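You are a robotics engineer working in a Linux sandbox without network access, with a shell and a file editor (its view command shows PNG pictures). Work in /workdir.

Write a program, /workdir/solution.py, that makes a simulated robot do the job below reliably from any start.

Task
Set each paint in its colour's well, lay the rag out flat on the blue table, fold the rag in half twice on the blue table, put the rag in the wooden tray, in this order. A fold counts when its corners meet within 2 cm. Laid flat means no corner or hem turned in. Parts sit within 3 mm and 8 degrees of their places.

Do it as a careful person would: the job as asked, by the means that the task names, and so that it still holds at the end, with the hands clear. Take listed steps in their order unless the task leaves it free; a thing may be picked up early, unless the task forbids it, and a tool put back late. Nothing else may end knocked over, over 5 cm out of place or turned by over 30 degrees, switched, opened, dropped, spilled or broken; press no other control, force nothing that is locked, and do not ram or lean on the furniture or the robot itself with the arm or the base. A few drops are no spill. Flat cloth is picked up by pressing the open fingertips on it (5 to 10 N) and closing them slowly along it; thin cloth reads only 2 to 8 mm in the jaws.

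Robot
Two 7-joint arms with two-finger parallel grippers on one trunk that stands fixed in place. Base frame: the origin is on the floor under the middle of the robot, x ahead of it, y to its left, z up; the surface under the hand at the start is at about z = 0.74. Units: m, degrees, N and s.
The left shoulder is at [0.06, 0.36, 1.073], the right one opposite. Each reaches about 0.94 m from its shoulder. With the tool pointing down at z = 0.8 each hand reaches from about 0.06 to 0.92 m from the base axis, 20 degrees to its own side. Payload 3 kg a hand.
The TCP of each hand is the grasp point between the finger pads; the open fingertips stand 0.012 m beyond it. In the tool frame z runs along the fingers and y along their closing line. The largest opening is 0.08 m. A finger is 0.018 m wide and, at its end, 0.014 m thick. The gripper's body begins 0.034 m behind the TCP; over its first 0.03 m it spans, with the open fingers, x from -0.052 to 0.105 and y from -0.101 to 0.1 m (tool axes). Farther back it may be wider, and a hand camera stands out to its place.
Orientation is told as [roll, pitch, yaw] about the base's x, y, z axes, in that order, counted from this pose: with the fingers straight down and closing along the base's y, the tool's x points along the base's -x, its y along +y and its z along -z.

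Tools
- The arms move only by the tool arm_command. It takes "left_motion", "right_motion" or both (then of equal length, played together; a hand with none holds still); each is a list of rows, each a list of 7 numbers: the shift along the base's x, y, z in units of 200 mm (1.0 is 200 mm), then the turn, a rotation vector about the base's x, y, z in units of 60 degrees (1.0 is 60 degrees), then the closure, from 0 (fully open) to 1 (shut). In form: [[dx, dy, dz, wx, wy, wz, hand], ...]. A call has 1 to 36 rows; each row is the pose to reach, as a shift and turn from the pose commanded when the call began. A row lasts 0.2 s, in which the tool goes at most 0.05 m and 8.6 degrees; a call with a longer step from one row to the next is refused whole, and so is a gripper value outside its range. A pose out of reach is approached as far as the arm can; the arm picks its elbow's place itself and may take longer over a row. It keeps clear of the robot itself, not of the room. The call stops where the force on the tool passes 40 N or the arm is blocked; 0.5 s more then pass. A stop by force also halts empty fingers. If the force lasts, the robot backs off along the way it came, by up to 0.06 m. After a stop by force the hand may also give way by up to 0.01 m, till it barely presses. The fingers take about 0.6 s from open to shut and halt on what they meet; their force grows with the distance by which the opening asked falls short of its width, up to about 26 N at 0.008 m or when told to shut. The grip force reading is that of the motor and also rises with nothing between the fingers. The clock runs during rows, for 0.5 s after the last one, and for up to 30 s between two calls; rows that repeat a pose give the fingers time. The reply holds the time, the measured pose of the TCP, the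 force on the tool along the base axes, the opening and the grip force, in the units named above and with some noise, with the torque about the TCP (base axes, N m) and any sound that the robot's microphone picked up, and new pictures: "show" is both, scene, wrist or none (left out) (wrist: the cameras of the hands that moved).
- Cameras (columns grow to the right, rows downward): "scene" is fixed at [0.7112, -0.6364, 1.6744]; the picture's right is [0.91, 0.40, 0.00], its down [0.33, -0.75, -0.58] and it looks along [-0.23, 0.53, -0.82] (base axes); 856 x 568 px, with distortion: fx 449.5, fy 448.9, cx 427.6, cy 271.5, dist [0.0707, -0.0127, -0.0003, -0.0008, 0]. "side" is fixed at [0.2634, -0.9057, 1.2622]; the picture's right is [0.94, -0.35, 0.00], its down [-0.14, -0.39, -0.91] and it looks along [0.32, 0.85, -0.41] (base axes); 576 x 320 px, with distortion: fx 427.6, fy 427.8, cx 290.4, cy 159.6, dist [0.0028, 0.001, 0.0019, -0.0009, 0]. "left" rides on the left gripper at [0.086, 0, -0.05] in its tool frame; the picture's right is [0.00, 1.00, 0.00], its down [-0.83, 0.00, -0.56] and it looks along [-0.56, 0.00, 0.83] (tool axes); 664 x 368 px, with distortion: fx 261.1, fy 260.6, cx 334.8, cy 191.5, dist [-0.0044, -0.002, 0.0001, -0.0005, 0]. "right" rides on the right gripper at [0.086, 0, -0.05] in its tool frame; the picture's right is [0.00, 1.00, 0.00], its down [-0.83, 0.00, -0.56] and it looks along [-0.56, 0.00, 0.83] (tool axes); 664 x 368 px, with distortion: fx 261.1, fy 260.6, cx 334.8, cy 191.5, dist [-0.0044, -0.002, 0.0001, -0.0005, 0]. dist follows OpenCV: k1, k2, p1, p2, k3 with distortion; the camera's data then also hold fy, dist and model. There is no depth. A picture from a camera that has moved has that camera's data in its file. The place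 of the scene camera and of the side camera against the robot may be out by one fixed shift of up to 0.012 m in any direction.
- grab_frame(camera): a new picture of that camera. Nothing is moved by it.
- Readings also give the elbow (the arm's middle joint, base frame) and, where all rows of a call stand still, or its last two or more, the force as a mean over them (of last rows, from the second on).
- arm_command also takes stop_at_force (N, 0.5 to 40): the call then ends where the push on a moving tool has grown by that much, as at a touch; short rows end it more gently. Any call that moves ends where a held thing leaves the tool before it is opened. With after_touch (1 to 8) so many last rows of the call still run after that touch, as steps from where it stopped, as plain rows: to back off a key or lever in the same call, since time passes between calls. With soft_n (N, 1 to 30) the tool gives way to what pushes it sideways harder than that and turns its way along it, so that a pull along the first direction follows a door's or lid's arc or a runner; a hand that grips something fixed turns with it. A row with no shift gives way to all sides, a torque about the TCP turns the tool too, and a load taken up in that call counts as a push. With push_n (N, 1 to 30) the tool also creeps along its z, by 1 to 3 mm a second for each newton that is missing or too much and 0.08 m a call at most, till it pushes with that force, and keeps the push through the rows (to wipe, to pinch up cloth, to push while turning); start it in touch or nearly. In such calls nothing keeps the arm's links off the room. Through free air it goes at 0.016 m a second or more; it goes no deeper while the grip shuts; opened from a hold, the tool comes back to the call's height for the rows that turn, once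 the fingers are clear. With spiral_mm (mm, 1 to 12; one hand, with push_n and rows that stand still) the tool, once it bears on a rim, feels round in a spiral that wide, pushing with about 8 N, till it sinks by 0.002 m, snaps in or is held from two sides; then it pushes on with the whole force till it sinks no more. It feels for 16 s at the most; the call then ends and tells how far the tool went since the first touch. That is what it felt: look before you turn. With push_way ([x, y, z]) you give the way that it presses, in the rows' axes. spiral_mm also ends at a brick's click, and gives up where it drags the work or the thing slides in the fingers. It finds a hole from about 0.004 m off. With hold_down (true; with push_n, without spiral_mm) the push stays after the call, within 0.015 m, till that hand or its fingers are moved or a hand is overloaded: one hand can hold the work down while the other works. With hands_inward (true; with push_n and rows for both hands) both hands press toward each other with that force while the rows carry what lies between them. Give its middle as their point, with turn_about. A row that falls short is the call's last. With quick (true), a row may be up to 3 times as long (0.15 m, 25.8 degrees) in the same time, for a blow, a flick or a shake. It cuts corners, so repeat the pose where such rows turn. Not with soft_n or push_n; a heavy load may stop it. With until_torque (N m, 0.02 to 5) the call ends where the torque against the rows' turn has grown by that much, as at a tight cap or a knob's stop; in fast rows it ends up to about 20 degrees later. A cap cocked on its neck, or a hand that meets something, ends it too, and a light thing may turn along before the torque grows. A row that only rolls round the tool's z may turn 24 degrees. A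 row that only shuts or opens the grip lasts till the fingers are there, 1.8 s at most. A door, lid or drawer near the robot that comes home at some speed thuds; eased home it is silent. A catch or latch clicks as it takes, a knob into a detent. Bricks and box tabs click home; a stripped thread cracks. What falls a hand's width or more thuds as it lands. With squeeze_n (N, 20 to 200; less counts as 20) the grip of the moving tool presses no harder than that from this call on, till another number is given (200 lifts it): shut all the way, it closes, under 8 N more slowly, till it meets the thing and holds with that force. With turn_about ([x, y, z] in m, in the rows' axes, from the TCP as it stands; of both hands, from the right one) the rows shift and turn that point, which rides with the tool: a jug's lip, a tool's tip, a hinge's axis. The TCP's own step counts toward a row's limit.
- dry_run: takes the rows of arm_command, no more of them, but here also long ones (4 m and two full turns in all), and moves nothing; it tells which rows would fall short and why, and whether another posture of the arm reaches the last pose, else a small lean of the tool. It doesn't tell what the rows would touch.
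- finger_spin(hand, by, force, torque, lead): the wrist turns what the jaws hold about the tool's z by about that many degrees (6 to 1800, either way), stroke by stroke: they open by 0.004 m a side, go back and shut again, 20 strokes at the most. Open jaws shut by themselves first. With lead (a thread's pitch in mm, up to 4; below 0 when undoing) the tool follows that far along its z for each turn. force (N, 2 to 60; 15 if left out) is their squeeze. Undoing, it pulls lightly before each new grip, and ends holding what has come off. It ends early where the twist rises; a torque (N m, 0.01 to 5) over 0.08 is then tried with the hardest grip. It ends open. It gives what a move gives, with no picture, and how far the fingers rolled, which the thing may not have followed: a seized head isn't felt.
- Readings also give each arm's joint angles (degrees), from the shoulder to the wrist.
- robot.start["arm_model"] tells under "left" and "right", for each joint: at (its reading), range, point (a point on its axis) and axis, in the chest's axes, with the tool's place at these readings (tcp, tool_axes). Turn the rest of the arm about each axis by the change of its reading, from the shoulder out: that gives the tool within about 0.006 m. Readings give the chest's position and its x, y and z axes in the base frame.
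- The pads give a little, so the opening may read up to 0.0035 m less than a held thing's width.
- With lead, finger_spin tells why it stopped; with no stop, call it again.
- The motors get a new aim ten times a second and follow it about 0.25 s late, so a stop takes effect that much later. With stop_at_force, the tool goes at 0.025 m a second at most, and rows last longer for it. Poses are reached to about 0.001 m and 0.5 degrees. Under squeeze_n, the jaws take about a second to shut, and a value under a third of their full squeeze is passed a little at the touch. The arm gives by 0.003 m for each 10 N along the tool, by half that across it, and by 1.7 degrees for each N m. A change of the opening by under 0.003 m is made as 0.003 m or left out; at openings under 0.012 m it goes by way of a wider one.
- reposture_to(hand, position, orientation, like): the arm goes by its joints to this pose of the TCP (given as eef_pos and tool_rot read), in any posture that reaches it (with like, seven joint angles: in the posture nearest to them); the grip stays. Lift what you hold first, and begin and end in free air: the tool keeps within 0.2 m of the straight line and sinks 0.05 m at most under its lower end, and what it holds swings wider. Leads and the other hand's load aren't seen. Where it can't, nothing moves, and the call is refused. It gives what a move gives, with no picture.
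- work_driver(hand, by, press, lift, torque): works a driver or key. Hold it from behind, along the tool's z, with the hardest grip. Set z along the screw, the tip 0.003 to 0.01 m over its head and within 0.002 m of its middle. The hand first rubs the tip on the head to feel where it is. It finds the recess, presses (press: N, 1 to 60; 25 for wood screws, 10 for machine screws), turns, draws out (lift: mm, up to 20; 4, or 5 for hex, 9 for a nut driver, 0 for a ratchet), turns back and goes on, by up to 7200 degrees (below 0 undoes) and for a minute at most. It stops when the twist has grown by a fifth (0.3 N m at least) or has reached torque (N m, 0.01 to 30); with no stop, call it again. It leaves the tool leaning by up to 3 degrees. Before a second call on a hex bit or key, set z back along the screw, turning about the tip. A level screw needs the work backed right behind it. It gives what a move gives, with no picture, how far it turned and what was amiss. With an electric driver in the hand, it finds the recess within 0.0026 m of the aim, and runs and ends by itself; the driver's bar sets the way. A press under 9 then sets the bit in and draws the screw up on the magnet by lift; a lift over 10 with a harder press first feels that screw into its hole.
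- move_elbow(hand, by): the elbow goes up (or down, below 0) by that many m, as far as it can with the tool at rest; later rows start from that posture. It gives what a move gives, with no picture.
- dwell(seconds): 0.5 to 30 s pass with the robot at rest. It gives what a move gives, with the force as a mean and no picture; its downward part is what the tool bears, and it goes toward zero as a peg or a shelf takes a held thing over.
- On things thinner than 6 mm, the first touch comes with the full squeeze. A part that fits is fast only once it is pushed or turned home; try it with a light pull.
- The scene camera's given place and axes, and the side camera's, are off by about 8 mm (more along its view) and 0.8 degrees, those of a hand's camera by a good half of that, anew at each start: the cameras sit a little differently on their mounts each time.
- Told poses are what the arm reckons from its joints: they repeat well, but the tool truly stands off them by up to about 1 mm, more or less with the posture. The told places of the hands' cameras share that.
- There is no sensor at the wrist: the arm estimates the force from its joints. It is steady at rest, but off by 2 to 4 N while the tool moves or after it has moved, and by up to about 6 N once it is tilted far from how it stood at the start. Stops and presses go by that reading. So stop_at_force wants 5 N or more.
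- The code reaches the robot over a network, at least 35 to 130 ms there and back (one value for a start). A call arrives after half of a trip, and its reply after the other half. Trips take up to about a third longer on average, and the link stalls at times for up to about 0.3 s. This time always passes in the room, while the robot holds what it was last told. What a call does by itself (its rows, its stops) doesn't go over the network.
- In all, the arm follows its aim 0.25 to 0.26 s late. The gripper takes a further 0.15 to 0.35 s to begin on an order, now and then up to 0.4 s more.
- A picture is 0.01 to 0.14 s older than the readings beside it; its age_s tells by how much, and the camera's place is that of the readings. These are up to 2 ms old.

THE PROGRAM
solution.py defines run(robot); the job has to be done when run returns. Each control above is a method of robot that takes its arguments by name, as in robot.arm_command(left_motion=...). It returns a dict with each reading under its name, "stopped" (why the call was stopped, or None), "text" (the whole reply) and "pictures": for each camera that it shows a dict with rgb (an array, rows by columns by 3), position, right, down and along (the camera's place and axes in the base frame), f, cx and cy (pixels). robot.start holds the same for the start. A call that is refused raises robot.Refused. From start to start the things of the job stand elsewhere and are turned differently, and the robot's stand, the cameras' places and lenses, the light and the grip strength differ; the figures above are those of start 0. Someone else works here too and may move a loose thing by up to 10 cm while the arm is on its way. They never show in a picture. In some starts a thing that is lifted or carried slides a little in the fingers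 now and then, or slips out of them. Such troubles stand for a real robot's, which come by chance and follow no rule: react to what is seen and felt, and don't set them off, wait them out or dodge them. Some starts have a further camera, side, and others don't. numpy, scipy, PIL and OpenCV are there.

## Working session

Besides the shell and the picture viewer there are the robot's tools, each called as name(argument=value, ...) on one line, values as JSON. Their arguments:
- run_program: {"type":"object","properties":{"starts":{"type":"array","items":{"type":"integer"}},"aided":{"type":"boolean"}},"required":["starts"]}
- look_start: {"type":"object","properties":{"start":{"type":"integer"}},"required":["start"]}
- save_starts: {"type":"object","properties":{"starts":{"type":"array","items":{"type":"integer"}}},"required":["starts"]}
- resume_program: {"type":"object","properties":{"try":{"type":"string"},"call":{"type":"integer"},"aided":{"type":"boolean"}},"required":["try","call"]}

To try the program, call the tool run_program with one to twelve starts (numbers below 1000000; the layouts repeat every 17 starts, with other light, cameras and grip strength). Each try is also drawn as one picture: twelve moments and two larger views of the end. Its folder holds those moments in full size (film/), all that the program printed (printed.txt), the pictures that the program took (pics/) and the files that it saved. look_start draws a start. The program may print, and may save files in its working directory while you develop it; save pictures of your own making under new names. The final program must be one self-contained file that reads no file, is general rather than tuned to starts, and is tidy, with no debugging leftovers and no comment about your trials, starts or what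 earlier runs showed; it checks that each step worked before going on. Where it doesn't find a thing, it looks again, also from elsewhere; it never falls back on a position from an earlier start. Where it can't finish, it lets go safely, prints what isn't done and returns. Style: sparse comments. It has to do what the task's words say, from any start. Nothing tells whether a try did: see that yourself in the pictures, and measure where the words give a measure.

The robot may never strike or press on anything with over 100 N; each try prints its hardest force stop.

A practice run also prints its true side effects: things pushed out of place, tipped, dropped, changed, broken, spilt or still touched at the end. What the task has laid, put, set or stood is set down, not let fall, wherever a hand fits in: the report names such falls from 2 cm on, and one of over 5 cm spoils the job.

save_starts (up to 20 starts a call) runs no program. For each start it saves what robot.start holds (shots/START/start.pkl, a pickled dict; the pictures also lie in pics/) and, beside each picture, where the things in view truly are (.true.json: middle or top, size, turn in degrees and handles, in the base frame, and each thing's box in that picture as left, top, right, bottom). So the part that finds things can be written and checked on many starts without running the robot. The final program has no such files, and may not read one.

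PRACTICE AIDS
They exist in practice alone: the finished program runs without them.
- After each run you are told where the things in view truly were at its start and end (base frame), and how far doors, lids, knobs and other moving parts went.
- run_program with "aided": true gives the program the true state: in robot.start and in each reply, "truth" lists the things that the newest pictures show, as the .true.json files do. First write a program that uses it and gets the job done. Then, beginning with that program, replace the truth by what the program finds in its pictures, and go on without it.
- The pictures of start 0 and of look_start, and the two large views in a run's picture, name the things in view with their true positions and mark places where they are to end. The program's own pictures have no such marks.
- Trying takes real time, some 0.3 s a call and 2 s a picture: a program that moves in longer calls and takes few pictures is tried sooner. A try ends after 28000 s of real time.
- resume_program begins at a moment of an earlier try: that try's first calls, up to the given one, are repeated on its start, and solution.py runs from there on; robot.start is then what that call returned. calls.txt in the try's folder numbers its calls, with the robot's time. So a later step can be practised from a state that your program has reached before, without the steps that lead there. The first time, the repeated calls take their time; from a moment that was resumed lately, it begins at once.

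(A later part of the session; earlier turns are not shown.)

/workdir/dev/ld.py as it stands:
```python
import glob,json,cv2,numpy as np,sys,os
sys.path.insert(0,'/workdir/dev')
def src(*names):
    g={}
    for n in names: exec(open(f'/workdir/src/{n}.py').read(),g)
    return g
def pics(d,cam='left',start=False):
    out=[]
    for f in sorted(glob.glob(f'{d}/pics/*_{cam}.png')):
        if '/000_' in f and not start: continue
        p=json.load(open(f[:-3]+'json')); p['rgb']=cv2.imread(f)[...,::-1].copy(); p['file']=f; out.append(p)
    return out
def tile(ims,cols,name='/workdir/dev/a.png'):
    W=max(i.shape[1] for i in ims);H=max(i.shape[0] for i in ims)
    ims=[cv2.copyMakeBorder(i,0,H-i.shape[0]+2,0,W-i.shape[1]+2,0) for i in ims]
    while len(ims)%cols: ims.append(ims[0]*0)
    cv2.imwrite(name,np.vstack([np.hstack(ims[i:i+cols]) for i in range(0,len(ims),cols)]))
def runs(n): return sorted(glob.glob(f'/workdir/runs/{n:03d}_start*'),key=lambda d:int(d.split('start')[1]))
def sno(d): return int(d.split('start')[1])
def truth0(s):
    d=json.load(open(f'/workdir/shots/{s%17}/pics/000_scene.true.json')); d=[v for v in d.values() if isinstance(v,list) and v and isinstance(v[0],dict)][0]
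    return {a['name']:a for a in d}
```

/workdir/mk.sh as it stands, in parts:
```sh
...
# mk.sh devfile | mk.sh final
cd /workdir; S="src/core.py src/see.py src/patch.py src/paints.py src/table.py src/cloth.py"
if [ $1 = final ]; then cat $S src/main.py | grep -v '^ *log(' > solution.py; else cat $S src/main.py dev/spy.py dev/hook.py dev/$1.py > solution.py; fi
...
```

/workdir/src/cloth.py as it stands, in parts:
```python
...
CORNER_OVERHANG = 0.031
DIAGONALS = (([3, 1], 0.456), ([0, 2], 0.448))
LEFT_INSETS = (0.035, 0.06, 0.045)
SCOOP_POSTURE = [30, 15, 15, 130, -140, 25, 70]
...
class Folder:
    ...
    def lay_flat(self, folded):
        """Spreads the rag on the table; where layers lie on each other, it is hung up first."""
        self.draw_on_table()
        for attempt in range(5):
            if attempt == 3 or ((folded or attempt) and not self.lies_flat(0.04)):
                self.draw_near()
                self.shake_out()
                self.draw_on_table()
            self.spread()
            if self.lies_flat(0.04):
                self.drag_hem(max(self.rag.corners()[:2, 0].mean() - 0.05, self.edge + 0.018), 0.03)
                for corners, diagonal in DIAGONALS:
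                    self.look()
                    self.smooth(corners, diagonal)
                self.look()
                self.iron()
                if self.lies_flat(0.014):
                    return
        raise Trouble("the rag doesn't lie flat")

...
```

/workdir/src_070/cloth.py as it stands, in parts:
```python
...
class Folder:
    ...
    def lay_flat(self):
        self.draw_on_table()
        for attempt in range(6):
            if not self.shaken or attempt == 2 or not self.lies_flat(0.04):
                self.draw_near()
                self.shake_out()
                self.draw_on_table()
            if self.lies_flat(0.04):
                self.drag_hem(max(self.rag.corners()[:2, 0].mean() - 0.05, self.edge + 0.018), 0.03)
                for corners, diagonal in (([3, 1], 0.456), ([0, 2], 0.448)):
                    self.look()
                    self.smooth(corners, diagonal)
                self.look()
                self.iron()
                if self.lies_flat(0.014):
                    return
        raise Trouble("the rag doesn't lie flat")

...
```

```bash
cd /workdir; python - <<'E'
s=open('src/cloth.py').read()
s=s.replace("DIAGONALS = (([3, 1], 0.456), ([0, 2], 0.448))\n","").replace("in DIAGONALS:","in (([3, 1], 0.456), ([0, 2], 0.448)):")
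open('src/cloth.py','w').write(s)
E
cp -r src src_072; ./mk.sh r3; cat src/see.py src/patch.py src/paints.py
```

```text
class View:
    """A picture with its camera's geometry; error is the camera's shift and turn on its mount."""

    def __init__(self, picture, error=np.zeros(6)):
        self.picture = picture
        self.rgb = np.asarray(picture['rgb'])
        told = np.array([picture['right'], picture['down'], picture['along']], float).T
        told = Rotation.from_matrix(told).as_matrix()
        self.origin = np.array(picture['position'], float) + told @ error[:3]
        self.axes = told @ Rotation.from_rotvec(error[3:]).as_matrix()
        self.focal = np.array([picture['f'], picture.get('fy', picture['f'])])
        self.centre = np.array([picture['cx'], picture['cy']])
        self.dist = np.array(picture.get('dist', np.zeros(5)), float)
        self.clear = np.ones(self.rgb.shape[:2], np.uint8)

    def distort(self, q):
        k1, k2, p1, p2, k3 = self.dist[:5]
        x, y = q[..., 0], q[..., 1]
        r = np.minimum(x * x + y * y, 4.0)
        return np.stack([x * k + 2 * p1 * x * y + p2 * (r + 2 * x * x),
                         y * k + p1 * (r + 2 * y * y) + 2 * p2 * x * y], -1)

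    def pixel(self, points):
        c = (points - self.origin) @ self.axes
        return self.distort(c[..., :2] / np.maximum(c[..., 2:], 1e-4)) * self.focal + self.centre

    def hide(self, points):
        cv2.fillConvexPoly(self.clear, cv2.convexHull(np.round(self.pixel(points)).astype(np.int32)), 0)

    def ray(self, pixels):
        seen = (np.asarray(pixels, float) - self.centre) / self.focal
        q = seen
        for _ in range(6):
            q = q + seen - self.distort(q)
        return np.concatenate([q, np.ones_like(q[..., :1])], -1) @ self.axes.T

    def ground(self, pixels, z):
        ray = self.ray(pixels)
        return (self.origin + ray * (z - self.origin[2]) / np.minimum(ray[..., 2:], -1e-3))[..., :2]

    def plan(self, grid, z, image=None):
        """The picture as seen from above on a level grid, and where the grid is in view."""
        pixels = self.pixel(np.concatenate([grid, np.full_like(grid[..., :1], z)], -1))
        inside = np.all((pixels >= 0) & (pixels <= np.array(self.rgb.shape[1::-1]) - 1), -1)
        pixels = np.clip(pixels, -10, 5000).astype(np.float32)
        return cv2.remap(self.rgb if image is None else image, pixels, None, cv2.INTER_LINEAR), inside


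def make_grid(centre, half, cell, angle=0.0):
    """Points of a square grid; rows run along the angle and columns to its left."""
    a, b = (np.arange(-h, h + cell / 2, cell) for h in np.broadcast_to(half, 2))
    return centre + a[:, None, None] * way(angle) + b[None, :, None] * way(angle + 90)


def hue_saturation(rgb):
    hsv = cv2.cvtColor(np.asarray(rgb, np.float32) / 255, cv2.COLOR_RGB2HSV)
    return hsv[..., 0], hsv[..., 1], hsv[..., 2]


COLOURS = {'red': (357, 14, 0.42), 'yellow': (47, 13, 0.45), 'green': (130, 38, 0.25),
           'blue': (231, 14, 0.45), 'purple': (274, 25, 0.33)}
PAN_TOP = 0.7585
PATCH = {'pan': (PAN_TOP, 0.0405, 0.0245), 'swatch': (0.7445, 0.0275, 0.0145)}


def rectangle(points, cell):
    """Middle, bearing, length, width and fullness of a region given by its grid points."""
    spread, axes = np.linalg.eigh(np.cov(points.T))
    width, length = np.sqrt(12 * np.maximum(spread, 1e-12))
    return points.mean(0), bearing(axes[:, 1]), length, width, len(points) * cell ** 2 / (length * width)


def measure_patch(view, share, pixel, z):
    cell = 0.0003
    grid = make_grid(view.ground(pixel, z), 0.036, cell)
    plan, inside = view.plan(grid, z, share)
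    labels = cv2.connectedComponents(((plan > 0.5) & inside).astype(np.uint8))[1]
    region = labels == labels[len(labels) // 2, len(labels) // 2]
    if not labels[region][0] or region.sum() < 200:
        return None
    return rectangle(grid[region], cell)


def find_patches(view, slack=0.0):
    """The paints and the palette's swatches that are wholly in view: {(kind, colour): (middle, bearing, ...)}."""
    rgb = view.rgb.astype(np.float32)
    chroma = rgb - rgb.mean(-1, keepdims=True)
    hue, saturation, value = hue_saturation(cv2.GaussianBlur(rgb, (0, 0), 0.8))
    found, misfit = {}, {}
    for colour, (middle, reach, least) in COLOURS.items():
        mask = (np.abs(wrap(hue - middle)) < reach) & (saturation > least) & (value > 0.12)
        count, labels, stats, centres = cv2.connectedComponentsWithStats(mask.astype(np.uint8))
        for i in range(1, count):
            x, y, w, h, area = stats[i]
            if area < 25 or min(x, y, rgb.shape[1] - x - w, rgb.shape[0] - y - h) < 2 or area < 0.35 * w * h:
                continue
            tint = np.median(chroma[labels == i], 0)
            share = chroma @ (tint / (tint @ tint))
            share /= np.maximum(cv2.dilate(cv2.medianBlur(share, 3), np.ones((7, 7), np.uint8)), 0.4)
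            share *= cv2.dilate((labels == i).astype(np.uint8), np.ones((5, 5), np.uint8))
            for kind, (z, length, width) in PATCH.items():
                shape = measure_patch(view, share, centres[i], z)
                if shape is None:
                    continue
                off = max(abs(shape[2] - length) - slack * length, abs(shape[3] - width) - slack * width)
                if off < 0.002 and shape[4] > 0.95 and off < misfit.get((kind, colour), 1):
                    found[kind, colour], misfit[kind, colour] = shape, off
    return found


def calibrate(views):
    """The error of a hand camera's mount that makes its views agree on the patches, and what is left."""
    sights = [{k: v.pixel(at(f[0], PATCH[k[0]][0])) for k, f in find_patches(v, 0.15).items()} for v in views]
    keys = [k for k in itertools.product(PATCH, COLOURS) if sum(k in s for s in sights) > 1]

    def misses(error):
        righted = [View(v.picture, error) for v in views]
        out = []
        for k in keys:
            places = np.array([v.ground(s[k], PATCH[k[0]][0]) for v, s in zip(righted, sights) if k in s])
            out += list((places - places.mean(0)).ravel() / 0.0003)
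        return np.r_[out, error / np.repeat([0.008, 0.012], 3)]
    fit = least_squares(misses, np.zeros(6), x_scale=0.005, loss='soft_l1')
    return fit.x, 0.0003 * np.percentile(np.abs(fit.fun), 90) if len(fit.fun) > 30 else np.inf


WELL_OFFSET = 0.0386
PAN_LENGTH = 0.044
PAN_GRIP_Z = 0.7642
PAN_CARRY_Z = 0.787
SEARCH_SPOTS = np.array([[0.57, 0.45], [0.70, 0.60], [0.45, 0.35], [0.70, 0.20], [0.45, 0.70], [0.57, 0.0]])


def easy_yaw(hand, spot, angle):
    """Of the two yaws along a line, the one that leaves the wrist more room."""
    return free_yaw(hand, spot) + wrap(angle - free_yaw(hand, spot), 180)


class Palette:
    """The row of swatches; the wells lie to the left of its bearing."""

    def __init__(self, view, patches):
        spots = np.array([patches['swatch', c][0] for c in COLOURS])
        self.middle, self.angle = rectangle(spots, 1)[:2]
        white = [view.plan(make_grid(self.middle + side * 0.04 * way(self.angle + 90), (0.1, 0.024), 0.002, self.angle),
                           TABLE_Z)[0].min(-1).mean() for side in (1, -1)]
        self.angle += 180 * (white[1] > white[0])
        self.along = dict(zip(COLOURS, (spots - self.middle) @ way(self.angle)))

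    def swatch(self, colour):
        return self.middle + self.along[colour] * way(self.angle)

    def well(self, colour):
        return self.swatch(colour) + WELL_OFFSET * way(self.angle + 90)

    def border(self):
        return self.middle + [(0.116, 0.073), (0.116, -0.019), (-0.116, -0.019), (-0.116, 0.073)] @ frame(self.angle)

    def update(self, patches):
        """Keeps a known place unless most swatches are in view or it has clearly moved."""
        seen = [c for c in COLOURS if ('swatch', c) in patches]
        if not seen:
            return False
        spots = np.array([patches['swatch', c][0] for c in seen])
        if len(seen) < 4 and min(np.linalg.norm(s - self.swatch(c)) for s, c in zip(spots, seen)) < 0.003:
            return True
        along = np.array([self.along[c] for c in seen])
        if len(seen) > 1:
            self.angle = bearing((along - along.mean()) @ spots)
        else:
            self.angle += wrap(patches['swatch', seen[0]][1] - self.angle, 180)
        self.middle = spots.mean(0) - along.mean() * way(self.angle)
        return True


class Painter:
    """Sets the paints in their wells with the left hand."""

    def __init__(self, rig):
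        self.rig = rig
        self.palette = None
        self.pans, self.sources = {}, {}

    def note(self, view):
        patches = find_patches(view, 0.05)
        self.pans.update({c: patches['pan', c] for c in COLOURS if ('pan', c) in patches})
        if self.palette:
            self.palette.update(patches)
        return patches

    def calibrate(self):
        rig = self.rig
        for spot in SEARCH_SPOTS:
            view = rig.look('left', spot, 0.45, 0, 8)
            patches = find_patches(view, 0.15)
            if len(patches) < 2:
                continue
            middle = np.mean([p[0] for p in patches.values()], 0)
            views = [view, rig.look('left', middle, 0.28, 60)]
            patches.update(find_patches(views[-1], 0.15))
            groups = [[p[0] for k, p in patches.items() if k[0] == kind] for kind in PATCH]
            if not all(groups):
                continue
            pans, swatches = (np.mean(g, 0) for g in groups)
            views += [rig.look('left', *where) for where in (
                (swatches, 0.17, 0), (pans, 0.13, 0, 34), ((pans + swatches) / 2, 0.26, -90))]
            error, left = calibrate(views)
            log('calib', error, left)
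            if left > 0.0012:
                continue
            rig.camera_error['left'] = error
            for view in (View(v.picture, error) for v in views[1:]):
                patches = self.note(view)
                if all(('swatch', c) in patches for c in COLOURS):
                    self.palette = Palette(view, patches)
            if self.palette:
                return
        raise Trouble("the paints and the palette weren't found")

    def search(self, key, spot):
        """Looks for a patch, first round where it was last seen."""
        views = [(spot, 0.28, 0, 10), (self.palette.middle, 0.28, -90), (spot, 0.3, -70)]
        for where in views + [(s, 0.4, 0) for s in SEARCH_SPOTS]:
            if key in self.note(self.rig.look('left', *where)):
                return
        raise Trouble(f"the {key[1]} {key[0]} wasn't found")

    def find_well(self, colour):
        for _ in range(4):
            spot = self.palette.middle
            patches = self.note(self.rig.look('left', spot, 0.18, easy_yaw('left', spot, self.palette.angle + 90)))
            if sum(kind == 'swatch' for kind, _ in patches) < 3:
                self.search(('swatch', colour), spot)
            elif np.linalg.norm(self.palette.middle - spot) < 0.02:
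                return

    def plan(self, colour):
        """Yaws at the paint and at its well, and the least pitch with which the hand gets to both."""
        (spot, angle), well = self.pans[colour][:2], self.palette.well(colour)
        options = []
        for take, put in itertools.product((angle + 90, angle - 90), (self.palette.angle, self.palette.angle + 180)):
            ends = ((spot, take), (well, put))
            margin = min(yaw_margin('left', p, yaw) for p, yaw in ends)
            for pitch in range(-14, 30, 2):
                if all(stretch('left', at(p, PAN_GRIP_Z - 0.004), facing(yaw, pitch)) < FULL_STRETCH for p, yaw in ends):
                    options.append((20 * abs(pitch) + 0.2 * abs(wrap(take - put)) - min(margin, 90) + 900 * (margin < 8),
                                    take, put, pitch))
        if not options:
            raise Trouble(f'the {colour} paint or its well is out of reach')
        return min(options)[1:]

    def take(self, colour):
        """Returns the yaw and pitch for the well once the paint is in the hand."""
        rig, key = self.rig, ('pan', colour)
        for leeway in np.linspace(0.005, 0.013, 5):
            aim = self.pans[colour][0]
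            if key not in self.note(rig.look('left', aim, 0.17, self.plan(colour)[0], opening=0.062)):
                self.search(key, aim)
                continue
            spot, (take, put, pitch) = self.pans[colour][0], self.plan(colour)
            if np.linalg.norm(spot - aim) > 0.03:
                continue
            rig.travel('left', at(spot, 0.79), facing(take, pitch), over=0.79)
            again = find_patches(rig.view('left'), 0.15).get(key)
            log('pan', colour, self.pans[colour], again, take, put, pitch)
            if again and np.linalg.norm(again[0] - spot) < leeway:
                break
        else:
            return None
        if rig.move(left=(at(spot, PAN_GRIP_Z + abs(pitch) * 0.00015), facing(take, pitch), None), stop_at_force=8):
            rig.grip(['left'], 0.047)
            rig.grip(['left'], 0.03, rest=2, squeeze_n=26)
            if abs(rig.gap('left') - PAN_LENGTH) < 0.004:
                return put, pitch
        self.let_go()
        return None

    def let_go(self):
        self.rig.grip(['left'], 0.056, rest=1)
        self.rig.move(left=(at(self.rig.place('left'), 0.8), None, None))

    def set_back(self, colour):
        """Stands the held paint level on the place that it was first taken from."""
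        rig, (point, axes, seen) = self.rig, self.sources[colour]
        rig.move(left=[(at(rig.place('left'), PAN_CARRY_Z), None, None), (at(point, PAN_CARRY_Z), axes, None)], step=0.025)
        if rig.gap('left') > 0.036:
            rig.move(left=(point - [0, 0, 0.005], None, None), stop_at_force=6)
            self.pans[colour] = seen
        self.let_go()

    def put(self, colour, yaw, pitch):
        """Carries the paint low, so that it has no way to fall, and presses it home."""
        rig, palette = self.rig, self.palette
        source = rig.place('left')
        self.sources.setdefault(colour, (source, rig.axes('left'), self.pans[colour]))
        rig.move(left=(at(source, PAN_CARRY_Z), None, None), step=0.015)
        for _ in range(4):
            aim = palette.well(colour)
            yaw += wrap(palette.angle - yaw, 180)
            axes = facing(yaw, pitch)
            if rig.gap('left') > 0.036:
                rig.move(left=(at(aim, PAN_CARRY_Z), axes, None), step=0.03, rest=1)
            if rig.gap('left') < 0.036:
                self.pans[colour] = ((source[:2] + rig.place('left')[:2]) / 2, yaw + 90)
                return self.let_go()
            patches = find_patches(rig.view('left'))
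            swatches = [np.linalg.norm(p[0] - palette.swatch(c)) for (kind, c), p in patches.items() if kind == 'swatch']
            log('over', np.round(swatches, 4))
            if swatches and min(swatches) < 0.003:
                break
            if not palette.update(patches):
                return self.set_back(colour)
        rig.move(left=(at(aim, source[2] - 0.001), axes, None), stop_at_force=6)
        log('touch', rig.place('left')[2] - source[2], rig.place('left')[:2] - aim)
        for feel in ({}, {'spiral_mm': 2}):
            if rig.place('left')[2] > source[2] + 0.0025 and rig.gap('left') > 0.036:
                rig.grip(['left'], None, rest=4, push_n=9, push_way=[0, 0, -1], **feel)
            log('seat', rig.place('left')[2] - source[2], rig.place('left')[:2] - aim)
        self.let_go()

    def unset(self):
        """The colours that don't sit down in their wells, as views from several sides tell."""
        palette, sights, seated = self.palette, {c: [] for c in COLOURS}, {}
        self.find_well('red')
        middle = palette.middle + 0.025 * way(palette.angle + 90)
        for side, forward, turn in ((0.075, 0, 90), (-0.075, 0, 90), (0, 30, 90), (0, 25, 0), (0, -15, 90)):
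            yaw = easy_yaw('left', middle, palette.angle + turn)
            view = self.rig.look('left', middle + side * way(yaw + 90), 0.19, yaw, forward)
            for (kind, c), (spot, angle, *_) in self.note(view).items():
                if kind == 'pan' and c not in seated:
                    sights[c].append(np.r_[spot, (view.origin[:2] - spot) / (view.origin[2] - PAN_TOP)])
                    spots, slopes = np.hsplit(np.array(sights[c]) - np.mean(sights[c], 0), 2)
                    if (slopes ** 2).sum() > 0.12:
                        rise = -(spots * slopes).sum() / (slopes ** 2).sum()
                        off = np.mean(sights[c], 0) @ np.r_[np.eye(2), rise * np.eye(2)] - palette.well(c)
                        log('check', c, np.round(off * 1000, 1), round(rise * 1000, 1), round(wrap(angle - palette.angle - 90, 180), 1))
                        seated[c] = (np.linalg.norm(off) < 0.0025 and rise < 0.002
                                     and abs(wrap(angle - palette.angle - 90, 180)) < 5)
            if len(seated) == len(COLOURS):
                break
        return [c for c in COLOURS if not seated.get(c)]

    def set_all(self):
        self.calibrate()
        todo = list(COLOURS)
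        for _ in range(5):
            for colour in todo:
                self.find_well(colour)
                if colour not in self.pans:
                    self.search(('pan', colour), self.palette.middle)
                hold = self.take(colour)
                # A paint that was dropped or missed its well may lean, and would go on leaning in the jaws.
                if hold and colour in self.sources:
                    self.set_back(colour)
                    self.find_well(colour)
                    hold = self.take(colour)
                if hold:
                    self.put(colour, *hold)
            todo = self.unset()
            if not todo:
                return
        raise Trouble('not in their wells: ' + ', '.join(todo))
```

run_program(starts=[243,245,247,248,249,250,251,252,253,255,258,259], aided=true)

```text
start 243: the program ran to its end; ended at 593 s after 325 calls; force stops 0; side effects: none; picture: runs/073_start243/film.png
truly, at the start (base frame, m): enamel palette middle [0.686, 0.438, 0.745], turned 100.0 degrees; paint pan middle [0.531, 0.524, 0.751], turned -98.0 degrees; paint pan middle [0.518, 0.432, 0.751], turned -93.0 degrees; paint pan middle [0.544, 0.616, 0.751], turned -103.0 degrees; paint pan middle [0.537, 0.57, 0.751], turned -93.0 degrees; paint pan middle [0.525, 0.478, 0.751], turned -103.0 degrees; rag middle [0.667, 0.194, 0.75], its own corners [[0.525, 0.294, 0.741], [0.529, 0.12, 0.744], [0.814, 0.073, 0.741], [0.804, 0.286, 0.741]], 59% lying open; blue table top [0.795, 0.19, 0.74], turned 90.0 degrees; cloth tray top [0.665, -0.062, 0.745], turned -94.0 degrees; wooden tray middle [0.665, -0.062, 0.755], turned -94.0 degrees; grey paint tray middle [0.531, 0.524, 0.745], turned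 -98.0 degrees
truly, at the end (base frame, m): enamel palette middle [0.685, 0.439, 0.745], turned 100.0 degrees; paint pan middle [0.691, 0.353, 0.752], turned -80.0 degrees; paint pan middle [0.683, 0.395, 0.752], turned -79.0 degrees; paint pan middle [0.676, 0.437, 0.752], turned -80.0 degrees; paint pan middle [0.661, 0.522, 0.752], turned -80.0 degrees; rag middle [0.662, -0.061, 0.751], its own corners [[0.581, -0.129, 0.749], [0.583, -0.133, 0.75], [0.579, -0.129, 0.752], [0.581, -0.128, 0.746]], 26% lying open; blue table top [0.795, 0.19, 0.74], turned 90.0 degrees; cloth tray top [0.671, -0.055, 0.745], turned -94.0 degrees; grey paint tray middle [0.531, 0.524, 0.745], turned -98.0 degrees
Done

start 245: the program ran to its end; ended at 619 s after 369 calls; force stops 0; side effects: none; picture: runs/073_start245/film.png
truly, at the start (base frame, m): enamel palette middle [0.63, 0.363, 0.745], turned -29.0 degrees; paint pan middle [0.429, 0.368, 0.751], turned -81.0 degrees; paint pan middle [0.444, 0.276, 0.751], turned -76.0 degrees; paint pan middle [0.414, 0.459, 0.751], turned -86.0 degrees; paint pan middle [0.421, 0.414, 0.751], turned -76.0 degrees; paint pan middle [0.437, 0.322, 0.751], turned -86.0 degrees; rag middle [0.567, 0.094, 0.751], its own corners [[0.426, 0.194, 0.741], [0.43, 0.02, 0.744], [0.714, -0.027, 0.741], [0.704, 0.186, 0.741]], 58% lying open; blue table top [0.695, 0.09, 0.74], turned 90.0 degrees; cloth tray top [0.587, -0.157, 0.745], turned -114.0 degrees; wooden tray middle [0.587, -0.157, 0.755], turned -114.0 degrees; grey paint tray middle [0.429, 0.368, 0.745], turned -81.0 degrees
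truly, at the end (base frame, m): enamel palette middle [0.708, 0.347, 0.745], turned -30.0 degrees; paint pan middle [0.639, 0.399, 0.752], turned -30.0 degrees; paint pan middle [0.676, 0.378, 0.752], turned -30.0 degrees; paint pan middle [0.713, 0.356, 0.752], turned -30.0 degrees; paint pan middle [0.751, 0.335, 0.752], turned -30.0 degrees; paint pan middle [0.788, 0.313, 0.752], turned -30.0 degrees; rag middle [0.581, -0.149, 0.75], its own corners [[0.475, -0.185, 0.75], [0.478, -0.19, 0.75], [0.483, -0.185, 0.752], [0.484, -0.185, 0.746]], 28% lying open; blue table top [0.695, 0.09, 0.74], turned 90.0 degrees; cloth tray top [0.585, -0.151, 0.745], turned -114.0 degrees; grey paint tray middle [0.429, 0.368, 0.745], turned -81.0 degrees; wooden tray middle [0.585, -0.151, 0.755], turned -114.0 degrees
Done

start 247: the program ran to its end; ended at 548 s after 319 calls; force stops 0; side effects: none; picture: runs/073_start247/film.png
truly, at the start (base frame, m): enamel palette middle [0.653, 0.397, 0.745], turned -96.0 degrees; paint pan middle [0.494, 0.487, 0.751], turned -103.0 degrees; paint pan middle [0.473, 0.396, 0.751], turned -98.0 degrees; paint pan middle [0.516, 0.577, 0.751], turned -108.0 degrees; paint pan middle [0.505, 0.532, 0.751], turned -98.0 degrees; paint pan middle [0.484, 0.441, 0.751], turned -108.0 degrees; rag middle [0.617, 0.144, 0.75], its own corners [[0.476, 0.244, 0.741], [0.479, 0.07, 0.744], [0.764, 0.023, 0.741], [0.754, 0.235, 0.741]], 59% lying open; blue table top [0.745, 0.14, 0.74], turned 90.0 degrees; cloth tray top [0.62, -0.118, 0.745], turned -122.0 degrees; wooden tray middle [0.62, -0.118, 0.755], turned -122.0 degrees; grey paint tray middle [0.494, 0.487, 0.745], turned -103.0 degrees
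truly, at the end (base frame, m): enamel palette middle [0.653, 0.397, 0.745], turned -96.0 degrees; paint pan middle [0.673, 0.482, 0.752], turned -96.0 degrees; paint pan middle [0.668, 0.439, 0.752], turned -96.0 degrees; paint pan middle [0.663, 0.396, 0.752], turned -96.0 degrees; paint pan middle [0.659, 0.354, 0.752], turned -96.0 degrees; paint pan middle [0.655, 0.311, 0.752], turned -96.0 degrees; rag middle [0.611, -0.105, 0.752], its own corners [[0.505, -0.138, 0.75], [0.509, -0.142, 0.751], [0.511, -0.138, 0.752], [0.51, -0.138, 0.746]], 27% lying open; blue table top [0.745, 0.14, 0.74], turned 90.0 degrees; cloth tray top [0.62, -0.11, 0.745], turned -121.0 degrees; grey paint tray middle [0.494, 0.487, 0.745], turned -103.0 degrees; wooden tray middle [0.62, -0.11, 0.755], turned -121.0 degrees
Done

start 248: the program ran to its end; ended at 605 s after 321 calls; force stops 0; side effects: none; picture: runs/073_start248/film.png
truly, at the start (base frame, m): enamel palette middle [0.577, 0.557, 0.745], turned 84.0 degrees; paint pan middle [0.419, 0.531, 0.751], turned -83.0 degrees; paint pan middle [0.43, 0.439, 0.751], turned -78.0 degrees; paint pan middle [0.408, 0.623, 0.751], turned -88.0 degrees; paint pan middle [0.414, 0.577, 0.751], turned -78.0 degrees; paint pan middle [0.425, 0.485, 0.751], turned -88.0 degrees; rag middle [0.567, 0.244, 0.75], its own corners [[0.426, 0.344, 0.741], [0.429, 0.17, 0.744], [0.714, 0.123, 0.741], [0.704, 0.335, 0.741]], 59% lying open; blue table top [0.695, 0.24, 0.74], turned 90.0 degrees; cloth tray top [0.636, -0.047, 0.745], turned -86.0 degrees; grey paint tray middle [0.419, 0.531, 0.745], turned -83.0 degrees; wooden tray middle [0.636, -0.047, 0.755], turned -86.0 degrees
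truly, at the end (base frame, m): enamel palette middle [0.577, 0.557, 0.745], turned 84.0 degrees; paint pan middle [0.558, 0.473, 0.752], turned -96.0 degrees; paint pan middle [0.562, 0.515, 0.752], turned -96.0 degrees; paint pan middle [0.567, 0.559, 0.752], turned -96.0 degrees; paint pan middle [0.572, 0.602, 0.752], turned -97.0 degrees; paint pan middle [0.576, 0.644, 0.752], turned -96.0 degrees; rag middle [0.632, -0.05, 0.751], its own corners [[0.56, -0.134, 0.75], [0.567, -0.138, 0.751], [0.567, -0.134, 0.753], [0.568, -0.13, 0.746]], 27% lying open; blue table top [0.695, 0.24, 0.74], turned 90.0 degrees; cloth tray top [0.636, -0.045, 0.745], turned -86.0 degrees; grey paint tray middle [0.419, 0.531, 0.745], turned -83.0 degrees
Done

start 249: the program ran to its end; ended at 575 s after 323 calls; force stops 0; side effects: none; picture: runs/073_start249/film.png
truly, at the start (base frame, m): enamel palette middle [0.632, 0.472, 0.745], turned -14.0 degrees; paint pan middle [0.429, 0.47, 0.751], turned -98.0 degrees; paint pan middle [0.416, 0.378, 0.751], turned -93.0 degrees; paint pan middle [0.442, 0.562, 0.751], turned -103.0 degrees; paint pan middle [0.435, 0.516, 0.751], turned -93.0 degrees; paint pan middle [0.423, 0.424, 0.751], turned -103.0 degrees; rag middle [0.567, 0.144, 0.75], its own corners [[0.425, 0.244, 0.741], [0.429, 0.07, 0.744], [0.714, 0.023, 0.741], [0.704, 0.236, 0.741]], 59% lying open; blue table top [0.695, 0.14, 0.74], turned 90.0 degrees; cloth tray top [0.485, -0.171, 0.745], turned -91.0 degrees; wooden tray middle [0.485, -0.171, 0.755], turned -91.0 degrees; grey paint tray middle [0.429, 0.47, 0.745], turned -98.0 degrees
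truly, at the end (base frame, m): enamel palette middle [0.632, 0.473, 0.745], turned -13.0 degrees; paint pan middle [0.551, 0.503, 0.752], turned -13.0 degrees; paint pan middle [0.593, 0.493, 0.752], turned -13.0 degrees; paint pan middle [0.635, 0.483, 0.752], turned -13.0 degrees; paint pan middle [0.677, 0.473, 0.752], turned -13.0 degrees; paint pan middle [0.719, 0.463, 0.752], turned -14.0 degrees; rag middle [0.476, -0.165, 0.75], its own corners [[0.394, -0.242, 0.748], [0.407, -0.245, 0.749], [0.406, -0.24, 0.752], [0.397, -0.239, 0.746]], 27% lying open; blue table top [0.695, 0.14, 0.74], turned 90.0 degrees; cloth tray top [0.486, -0.162, 0.745], turned -91.0 degrees; grey paint tray middle [0.429, 0.47, 0.745], turned -98.0 degrees; wooden tray middle [0.486, -0.162, 0.755], turned -91.0 degrees
Done

start 250: the program ran to its end; ended at 356 s after 247 calls; force stops 1, the hardest at 40 N; side effects: none; picture: runs/073_start250/film.png
truly, at the start (base frame, m): enamel palette middle [0.667, 0.545, 0.745], turned -101.0 degrees; paint pan middle [0.533, 0.552, 0.751], turned -87.0 degrees; paint pan middle [0.538, 0.459, 0.751], turned -82.0 degrees; paint pan middle [0.528, 0.645, 0.751], turned -92.0 degrees; paint pan middle [0.53, 0.598, 0.751], turned -82.0 degrees; paint pan middle [0.535, 0.505, 0.751], turned -92.0 degrees; rag middle [0.667, 0.244, 0.75], its own corners [[0.525, 0.344, 0.741], [0.529, 0.17, 0.744], [0.814, 0.123, 0.741], [0.804, 0.336, 0.741]], 59% lying open; blue table top [0.795, 0.24, 0.74], turned 90.0 degrees; cloth tray top [0.75, -0.062, 0.745], turned -97.0 degrees; wooden tray middle [0.75, -0.062, 0.755], turned -97.0 degrees; grey paint tray middle [0.533, 0.552, 0.745], turned -87.0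 degrees
truly, at the end (base frame, m): enamel palette middle [0.667, 0.544, 0.745], turned -102.0 degrees; paint pan middle [0.697, 0.626, 0.755], turned -102.0 degrees; paint pan middle [0.596, 0.517, 0.75], turned -87.0 degrees; paint pan middle [0.677, 0.542, 0.752], turned -102.0 degrees; paint pan middle [0.668, 0.5, 0.752], turned -102.0 degrees; paint pan middle [0.537, 0.505, 0.751], turned -93.0 degrees; rag middle [0.667, 0.244, 0.75], its own corners [[0.525, 0.344, 0.741], [0.529, 0.17, 0.744], [0.814, 0.123, 0.741], [0.804, 0.336, 0.741]], 59% lying open; blue table top [0.795, 0.24, 0.74], turned 90.0 degrees; cloth tray top [0.75, -0.062, 0.745], turned -97.0 degrees; grey paint tray middle [0.532, 0.552, 0.745], turned -87.0 degrees
Stopped: not in their wells: red, yellow, green
Not done: set the paints in their wells, lay the rag flat, fold the rag twice, put the rag in the wooden tray

start 251: the program ran to its end; ended at 574 s after 323 calls; force stops 0; side effects: none; picture: runs/073_start251/film.png
truly, at the start (base frame, m): enamel palette middle [0.62, 0.31, 0.745], turned 88.0 degrees; paint pan middle [0.469, 0.421, 0.751], turned -76.0 degrees; paint pan middle [0.491, 0.33, 0.751], turned -71.0 degrees; paint pan middle [0.447, 0.511, 0.751], turned -81.0 degrees; paint pan middle [0.458, 0.466, 0.751], turned -71.0 degrees; paint pan middle [0.48, 0.375, 0.751], turned -81.0 degrees; rag middle [0.567, 0.094, 0.75], its own corners [[0.425, 0.194, 0.741], [0.429, 0.02, 0.744], [0.714, -0.027, 0.741], [0.704, 0.185, 0.741]], 59% lying open; blue table top [0.695, 0.09, 0.74], turned 90.0 degrees; cloth tray top [0.642, -0.185, 0.745], turned -96.0 degrees; wooden tray middle [0.642, -0.185, 0.755], turned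 -96.0 degrees; grey paint tray middle [0.469, 0.421, 0.745], turned -76.0 degrees
truly, at the end (base frame, m): enamel palette middle [0.621, 0.31, 0.745], turned 88.0 degrees; paint pan middle [0.608, 0.223, 0.752], turned -92.0 degrees; paint pan middle [0.61, 0.267, 0.752], turned -93.0 degrees; paint pan middle [0.612, 0.31, 0.752], turned -92.0 degrees; paint pan middle [0.613, 0.353, 0.752], turned -93.0 degrees; paint pan middle [0.615, 0.395, 0.752], turned -92.0 degrees; rag middle [0.627, -0.184, 0.75], its own corners [[0.541, -0.255, 0.75], [0.554, -0.263, 0.751], [0.554, -0.258, 0.755], [0.545, -0.251, 0.746]], 27% lying open; blue table top [0.695, 0.09, 0.74], turned 90.0 degrees; cloth tray top [0.645, -0.186, 0.745], turned -96.0 degrees; grey paint tray middle [0.469, 0.421, 0.745], turned -76.0 degrees; wooden tray middle [0.645, -0.186, 0.755], turned -96.0 degrees
Done

start 252: the program ran to its end; ended at 594 s after 322 calls; force stops 0; side effects: none; picture: runs/073_start252/film.png
truly, at the start (base frame, m): enamel palette middle [0.63, 0.506, 0.745], turned 105.0 degrees; paint pan middle [0.443, 0.533, 0.751], turned -98.0 degrees; paint pan middle [0.429, 0.442, 0.751], turned -93.0 degrees; paint pan middle [0.456, 0.625, 0.751], turned -103.0 degrees; paint pan middle [0.45, 0.579, 0.751], turned -93.0 degrees; paint pan middle [0.436, 0.488, 0.751], turned -103.0 degrees; rag middle [0.567, 0.244, 0.752], its own corners [[0.426, 0.344, 0.741], [0.43, 0.169, 0.744], [0.705, 0.124, 0.741], [0.703, 0.335, 0.741]], 57% lying open; blue table top [0.695, 0.24, 0.74], turned 90.0 degrees; cloth tray top [0.544, 0.019, 0.745], turned -88.0 degrees; grey paint tray middle [0.443, 0.533, 0.745], turned -98.0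 degrees; wooden tray middle [0.544, 0.019, 0.755], turned -88.0 degrees
truly, at the end (base frame, m): enamel palette middle [0.63, 0.504, 0.745], turned 105.0 degrees; paint pan middle [0.642, 0.419, 0.752], turned -75.0 degrees; paint pan middle [0.631, 0.46, 0.752], turned -76.0 degrees; paint pan middle [0.62, 0.502, 0.752], turned -75.0 degrees; paint pan middle [0.609, 0.543, 0.752], turned -75.0 degrees; paint pan middle [0.599, 0.585, 0.752], turned -75.0 degrees; rag middle [0.542, 0.015, 0.75], its own corners [[0.467, -0.066, 0.749], [0.471, -0.064, 0.751], [0.47, -0.061, 0.752], [0.469, -0.064, 0.746]], 26% lying open; blue table top [0.695, 0.24, 0.74], turned 90.0 degrees; cloth tray top [0.547, 0.024, 0.745], turned -88.0 degrees; grey paint tray middle [0.443, 0.533, 0.745], turned -98.0 degrees
Done

start 253: the program ran to its end; ended at 565 s after 319 calls; force stops 0; side effects: none; picture: runs/073_start253/film.png
truly, at the start (base frame, m): enamel palette middle [0.669, 0.414, 0.745], turned 155.0 degrees; paint pan middle [0.461, 0.434, 0.751], turned -89.0 degrees; paint pan middle [0.462, 0.342, 0.751], turned -84.0 degrees; paint pan middle [0.459, 0.527, 0.751], turned -94.0 degrees; paint pan middle [0.46, 0.481, 0.751], turned -84.0 degrees; paint pan middle [0.461, 0.388, 0.751], turned -94.0 degrees; rag middle [0.617, 0.144, 0.752], its own corners [[0.476, 0.244, 0.741], [0.479, 0.07, 0.744], [0.754, 0.023, 0.741], [0.753, 0.237, 0.741]], 57% lying open; blue table top [0.745, 0.14, 0.74], turned 90.0 degrees; cloth tray top [0.635, -0.105, 0.745], turned -63.0 degrees; wooden tray middle [0.635, -0.105, 0.755], turned -63.0 degrees; grey paint tray middle [0.461, 0.434, 0.745], turned -89.0 degrees
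truly, at the end (base frame, m): enamel palette middle [0.67, 0.413, 0.745], turned 155.0 degrees; paint pan middle [0.744, 0.367, 0.752], turned -25.0 degrees; paint pan middle [0.705, 0.385, 0.752], turned -25.0 degrees; paint pan middle [0.666, 0.404, 0.752], turned -25.0 degrees; paint pan middle [0.627, 0.422, 0.752], turned -26.0 degrees; paint pan middle [0.588, 0.441, 0.752], turned -25.0 degrees; rag middle [0.628, -0.107, 0.75], its own corners [[0.597, -0.215, 0.751], [0.603, -0.212, 0.751], [0.599, -0.207, 0.753], [0.599, -0.21, 0.746]], 27% lying open; blue table top [0.745, 0.14, 0.74], turned 90.0 degrees; cloth tray top [0.635, -0.098, 0.745], turned -63.0 degrees; grey paint tray middle [0.461, 0.434, 0.745], turned -89.0 degrees
Done

start 255: the program ran to its end; ended at 580 s after 326 calls; force stops 0; side effects: none; picture: runs/073_start255/film.png
truly, at the start (base frame, m): enamel palette middle [0.623, 0.586, 0.745], turned 150.0 degrees; paint pan middle [0.438, 0.526, 0.751], turned -86.0 degrees; paint pan middle [0.444, 0.433, 0.751], turned -81.0 degrees; paint pan middle [0.431, 0.619, 0.751], turned -91.0 degrees; paint pan middle [0.434, 0.572, 0.751], turned -81.0 degrees; paint pan middle [0.441, 0.48, 0.751], turned -91.0 degrees; rag middle [0.567, 0.194, 0.751], its own corners [[0.426, 0.294, 0.741], [0.43, 0.12, 0.744], [0.711, 0.072, 0.741], [0.704, 0.285, 0.741]], 58% lying open; blue table top [0.695, 0.19, 0.74], turned 90.0 degrees; cloth tray top [0.554, -0.078, 0.745], turned -62.0 degrees; wooden tray middle [0.554, -0.078, 0.755], turned -62.0 degrees; grey paint tray middle [0.438, 0.526, 0.745], turned -86.0 degrees
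truly, at the end (base frame, m): enamel palette middle [0.622, 0.587, 0.745], turned 150.0 degrees; paint pan middle [0.692, 0.536, 0.752], turned -29.0 degrees; paint pan middle [0.655, 0.557, 0.752], turned -29.0 degrees; paint pan middle [0.617, 0.578, 0.752], turned -30.0 degrees; paint pan middle [0.58, 0.599, 0.752], turned -30.0 degrees; paint pan middle [0.542, 0.62, 0.752], turned -30.0 degrees; rag middle [0.541, -0.083, 0.754], its own corners [[0.512, -0.19, 0.748], [0.523, -0.188, 0.75], [0.524, -0.184, 0.751], [0.512, -0.185, 0.746]], 27% lying open; blue table top [0.695, 0.19, 0.74], turned 90.0 degrees; cloth tray top [0.554, -0.076, 0.745], turned -62.0 degrees; grey paint tray middle [0.438, 0.526, 0.745], turned -86.0 degrees; wooden tray middle [0.554, -0.076, 0.755], turned -62.0 degrees
Done

start 258: the program ran to its end; ended at 230 s after 142 calls; force stops 0; side effects: none; picture: runs/073_start258/film.png
truly, at the start (base frame, m): enamel palette middle [0.725, 0.496, 0.745], turned 147.0 degrees; paint pan middle [0.518, 0.484, 0.751], turned -90.0 degrees; paint pan middle [0.518, 0.391, 0.751], turned -85.0 degrees; paint pan middle [0.518, 0.577, 0.751], turned -95.0 degrees; paint pan middle [0.518, 0.531, 0.751], turned -85.0 degrees; paint pan middle [0.518, 0.438, 0.751], turned -95.0 degrees; rag middle [0.667, 0.194, 0.75], its own corners [[0.525, 0.294, 0.741], [0.529, 0.12, 0.744], [0.814, 0.073, 0.741], [0.804, 0.286, 0.741]], 59% lying open; blue table top [0.795, 0.19, 0.74], turned 90.0 degrees; cloth tray top [0.716, -0.063, 0.745], turned -87.0 degrees; grey paint tray middle [0.518, 0.484, 0.745], turned -90.0 degrees; wooden tray middle [0.716, -0.063, 0.755], turned -87.0 degrees
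truly, at the end (base frame, m): enamel palette middle [0.724, 0.496, 0.745], turned 147.0 degrees; paint pan middle [0.792, 0.442, 0.752], turned -32.0 degrees; paint pan middle [0.826, 0.623, 0.747], turned -80.0 degrees; paint pan middle [0.719, 0.488, 0.752], turned -32.0 degrees; paint pan middle [0.683, 0.511, 0.752], turned -33.0 degrees; paint pan middle [0.647, 0.535, 0.752], turned -32.0 degrees; rag middle [0.667, 0.194, 0.75], its own corners [[0.525, 0.294, 0.741], [0.529, 0.12, 0.744], [0.814, 0.073, 0.741], [0.804, 0.286, 0.741]], 59% lying open; blue table top [0.795, 0.19, 0.74], turned 90.0 degrees; cloth tray top [0.716, -0.063, 0.745], turned -87.0 degrees; grey paint tray middle [0.619, 0.488, 0.762], turned 69.0 degrees
Stopped: the red pan wasn't found
Not done: set the paints in their wells, lay the rag flat, fold the rag twice, put the rag in the wooden tray

start 259: the program ran to its end; ended at 623 s after 359 calls; force stops 0; side effects: none; picture: runs/073_start259/film.png
truly, at the start (base frame, m): enamel palette middle [0.721, 0.623, 0.745], turned 96.0 degrees; paint pan middle [0.531, 0.595, 0.751], turned -88.0 degrees; paint pan middle [0.535, 0.502, 0.751], turned -83.0 degrees; paint pan middle [0.527, 0.688, 0.751], turned -93.0 degrees; paint pan middle [0.529, 0.641, 0.751], turned -83.0 degrees; paint pan middle [0.533, 0.548, 0.751], turned -93.0 degrees; rag middle [0.667, 0.294, 0.75], its own corners [[0.526, 0.394, 0.741], [0.529, 0.22, 0.744], [0.814, 0.173, 0.741], [0.804, 0.385, 0.741]], 59% lying open; blue table top [0.795, 0.29, 0.74], turned 90.0 degrees; cloth tray top [0.633, 0.043, 0.745], turned -120.0 degrees; grey paint tray middle [0.531, 0.595, 0.745], turned -88.0 degrees; wooden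 tray middle [0.633, 0.043, 0.755], turned -120.0 degrees
truly, at the end (base frame, m): enamel palette middle [0.719, 0.624, 0.745], turned 95.0 degrees; paint pan middle [0.716, 0.538, 0.752], turned -85.0 degrees; paint pan middle [0.712, 0.581, 0.752], turned -85.0 degrees; paint pan middle [0.708, 0.624, 0.752], turned -85.0 degrees; paint pan middle [0.705, 0.666, 0.752], turned -85.0 degrees; paint pan middle [0.701, 0.709, 0.752], turned -85.0 degrees; rag middle [0.627, 0.03, 0.75], its own corners [[0.519, 0.007, 0.748], [0.526, -0.002, 0.751], [0.526, 0.005, 0.752], [0.521, 0.008, 0.746]], 27% lying open; blue table top [0.795, 0.29, 0.74], turned 90.0 degrees; cloth tray top [0.639, 0.036, 0.745], turned -120.0 degrees; grey paint tray middle [0.531, 0.595, 0.745], turned -88.0 degrees
Done
```

```bash
cd /workdir/dev; python res.py 73
```

```text
243 P5/5 e445 s42 F1 -2,-1,7 -2,0,2 s42 | F2 0,1,4 7,2,6 3,-1,7 =9 s42 | T 0,0,3 2,5,4 2,0,6 =7 t592/975
245 P7/9 {STOP row 2 (left hand): the held thing left the tool; the commanded pose is now the measur} e346 s42 F1 5,3,7 6,4,0 s42 | F2 3,-5,5 11,1,5 7,4,6 =12 s42 | T 7,-3,4 7,3,4 1,0,6 =9 t619/1026
247 P5/5 e395 s42 F1 5,2,5 3,2,1 s42 | F2 3,-5,4 9,-2,5 7,-1,6 =10 s42 | T 6,0,3 3,4,4 0,1,6 =7 t548/908
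248 P5/5 e346 s42 F1 9,-1,6 0,1,2 s42 | F2 0,-9,4 8,-7,5 7,-6,8 =12 s42 | T 9,-3,4 7,4,5 4,1,7 =10 t604/991
249 P5/5 e345 s42 F1 5,2,2 0,1,2 s42 | F2 2,-5,2 8,-3,3 6,-3,6 =9 s42 | T 4,0,2 -1,11,3 -4,7,6 =13 t575/946
250 {STOP row 5 (left hand): the held thing left the tool; the commanded pose is now the measur} {STOP row 1 (left hand): 40 N } {STOP row 6 (left hand): the held thing left the tool; the commanded pose is now the measur} !! TROUBLE not in their wells: red, yellow, green t356/499
251 P5/5 e346 s42 F1 3,1,7 3,2,1 s42 | F2 2,-4,6 12,3,7 9,3,9 =14 s42 | T 4,0,4 0,14,5 -2,11,9 =15 t573/952
252 P5/5 e346 s42 F1 1,0,2 0,2,2 s42 | F2 1,-1,3 4,-1,5 2,-1,7 =7 s42 | T 1,0,3 -2,2,4 -2,-1,6 =6 t594/976
253 P5/5 e395 s42 F1 3,0,6 3,2,1 s42 | F2 1,-2,5 4,3,6 0,5,7 =8 s42 | T 5,0,5 1,4,5 -2,0,7 =8 t565/937
255 P6/5 e346 s42 F1 2,2,5 5,2,1 s42 | F2 2,-2,3 11,4,4 9,7,5 =12 s42 | T 3,0,2 0,12,4 -4,10,5 =13 t579/960
258 {STOP row 10 (left hand): the held thing left the tool; the commanded pose is now the measu} !! TROUBLE the red pan wasn't found t229/317
259 P7/9 {STOP row 2 (left hand): the held thing left the tool; the commanded pose is now the measur} e445 s42 F1 1,2,3 -2,0,2 s42 | F2 1,-1,2 8,4,6 4,2,8 =10 s42 | T 2,0,2 -2,11,5 -4,4,6 =12 t622/1001
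```

```bash
cd /workdir; grep -v "^    l \|pic left" runs/073_start258/log.txt | cut -c1-200 | sed -n 1,12p; grep -n -B14 -A22 "left the tool" runs/073_start258/log.txt | cut -c1-230
```

```text
#1 t=2.4 (3s) 9 
    r [0.4498, -0.4207, 0.9995] [-0.1, -0.1, 60.1] F=[0.9, -0.1, 0.0] gap=0.0799 gf=0.0 q=[9, -22, -18, 152, -9, 49, -62]
#2 t=4.4 (2s) 6 
#4 t=7.1 (2s) 9 
#6 t=9.9 (3s) 9 
#8 t=12.5 (3s) 8 
#10 t=16.0 (3s) 14 
calib [ 0.002   0.0044  0.0073 -0.0078  0.0008  0.0058] 0.00026436651405953304
#12 t=21.7 (5s) 19 
#14 t=26.5 (4s) 20 
#16 t=28.4 (2s) 6 
pan red (array([0.5175, 0.3925]), -175.13317027107934, np.float64(0.040297524530751645), np.float64(0.024449075135902023), np.float64(1.0007234754769199)) (array([0.5174, 0.3923]), -175.5090801615019,
25-#16 t=28.4 (2s) 6 
26-    l [0.5174, 0.3922, 0.7904] [-0.2, 0.2, -85.5] F=[-0.5, -1.0, 0.8] gap=0.0619 gf=0.0 q=[-18, 20, 12, 144, -14, 17, -79]
27-#17 pic left
28-pan red (array([0.5175, 0.3925]), -175.13317027107934, np.float64(0.040297524530751645), np.float64(0.024449075135902023), np.float64(1.0007234754769199)) (array([0.5174, 0.3923]), -175.5090801615019, np.float64(0.0405401502251
29-#18 t=30.3 (1s) 1 stop_at_force=8
30-    l [0.5179, 0.3926, 0.7648] [0.0, -0.2, -85.1] F=[-0.3, -1.6, 0.9] gap=0.0619 gf=0.0 q=[-17, 25, 9, 142, -16, 14, -78]
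31-#19 t=31.3 (1s) 1 
32-    l [0.5179, 0.3926, 0.7648] [0.0, -0.2, -85.0] F=[-0.3, -1.6, 1.0] gap=0.0469 gf=0.1 q=[-16, 25, 9, 142, -16, 14, -78]
33-#20 t=33.1 (2s) 3 squeeze_n=26
34-    l [0.5179, 0.3926, 0.7648] [0.0, -0.2, -85.0] F=[0.0, -1.4, 1.0] gap=0.0432 gf=23.8 q=[-16, 25, 9, 142, -16, 14, -78]
35-#21 t=34.1 (1s) 2 
36-    l [0.5175, 0.3932, 0.7864] [0.0, -0.2, -85.1] F=[0.2, -1.6, 0.6] gap=0.0428 gf=24.6 q=[-18, 21, 12, 144, -14, 16, -79]
37-#22 t=37.0 (6s) 10 
38-    l [0.7548, 0.4649, 0.787] [0.1, -0.2, -32.5] F=[-0.3, -1.5, 0.2] gap=0.0371 gf=0.1 q=[-10, 49, 1, 88, -2, 43, -40]
39:    STOP stopped in row 10 (left hand): the held thing left the tool; the commanded pose is now the measured one
40-#23 pic left
41-over [0.0004]
42-#24 t=38.5 (2s) 1 stop_at_force=6
43-    l [0.7549, 0.4654, 0.7765] [0.1, -0.1, -32.5] F=[-0.4, -1.1, 2.9] gap=0.0296 gf=0.0 q=[-10, 50, 1, 88, -2, 42, -40]
44-    STOP stopped in row 1 (left hand): the force on the tool changed by as much as was asked; the commanded pose now lies on the row's line, as far along as the tool got
45-touch 0.011699999999999933 [0.0004 0.0001]
46-seat 0.011699999999999933 [0.0004 0.0001]
47-seat 0.011699999999999933 [0.0004 0.0001]
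48-#25 t=40.1 (2s) 2 
49-    l [0.7549, 0.4654, 0.7766] [0.1, -0.1, -32.5] F=[-1.7, -2.0, 1.8] gap=0.0558 gf=0.0 q=[-10, 50, 1, 88, -2, 42, -40]
50-#26 t=41.1 (2s) 1 
51-    l [0.7547, 0.465, 0.7997] [0.1, -0.2, -32.5] F=[-0.3, -1.1, 0.6] gap=0.0558 gf=0.2 q=[-10, 47, 2, 89, -2, 44, -40]
52-#27 t=44.5 (3s) 14 
53-    l [0.755, 0.5696, 0.8383] [-8.6, 26.2, 52.8] F=[0.9, -0.9, 0.5] gap=0.0796 gf=0.0 q=[-20, 63, -4, 52, 24, 84, 26]
54-#28 pic left
55-#29 t=49.5 (4s) 20 
56-    l [0.5171, 0.4244, 0.8202] [0.1, 33.6, -90.0] F=[-0.9, -2.3, 0.5] gap=0.0626 gf=0.0 q=[3, 17, -4, 139, -59, 39, -39]
57-#30 pic left
58-#31 t=51.5 (2s) 6 
59-    l [0.5172, 0.4851, 0.7899] [0.1, 0.0, -90.1] F=[0.0, -1.2, 1.5] gap=0.0626 gf=0.0 q=[-32, 22, 14, 141, -17, 18, -93]
60-#32 pic left
61-pan yellow (array([0.5175, 0.485 ]), 179.69660920347147, np.float64(0.04063166222802985), np.float64(0.024371195115897592), np.float64(0.9996645587783658)) (array([0.5174, 0.4851]), 179.38652168390604, np.float64(0.040746923802
```

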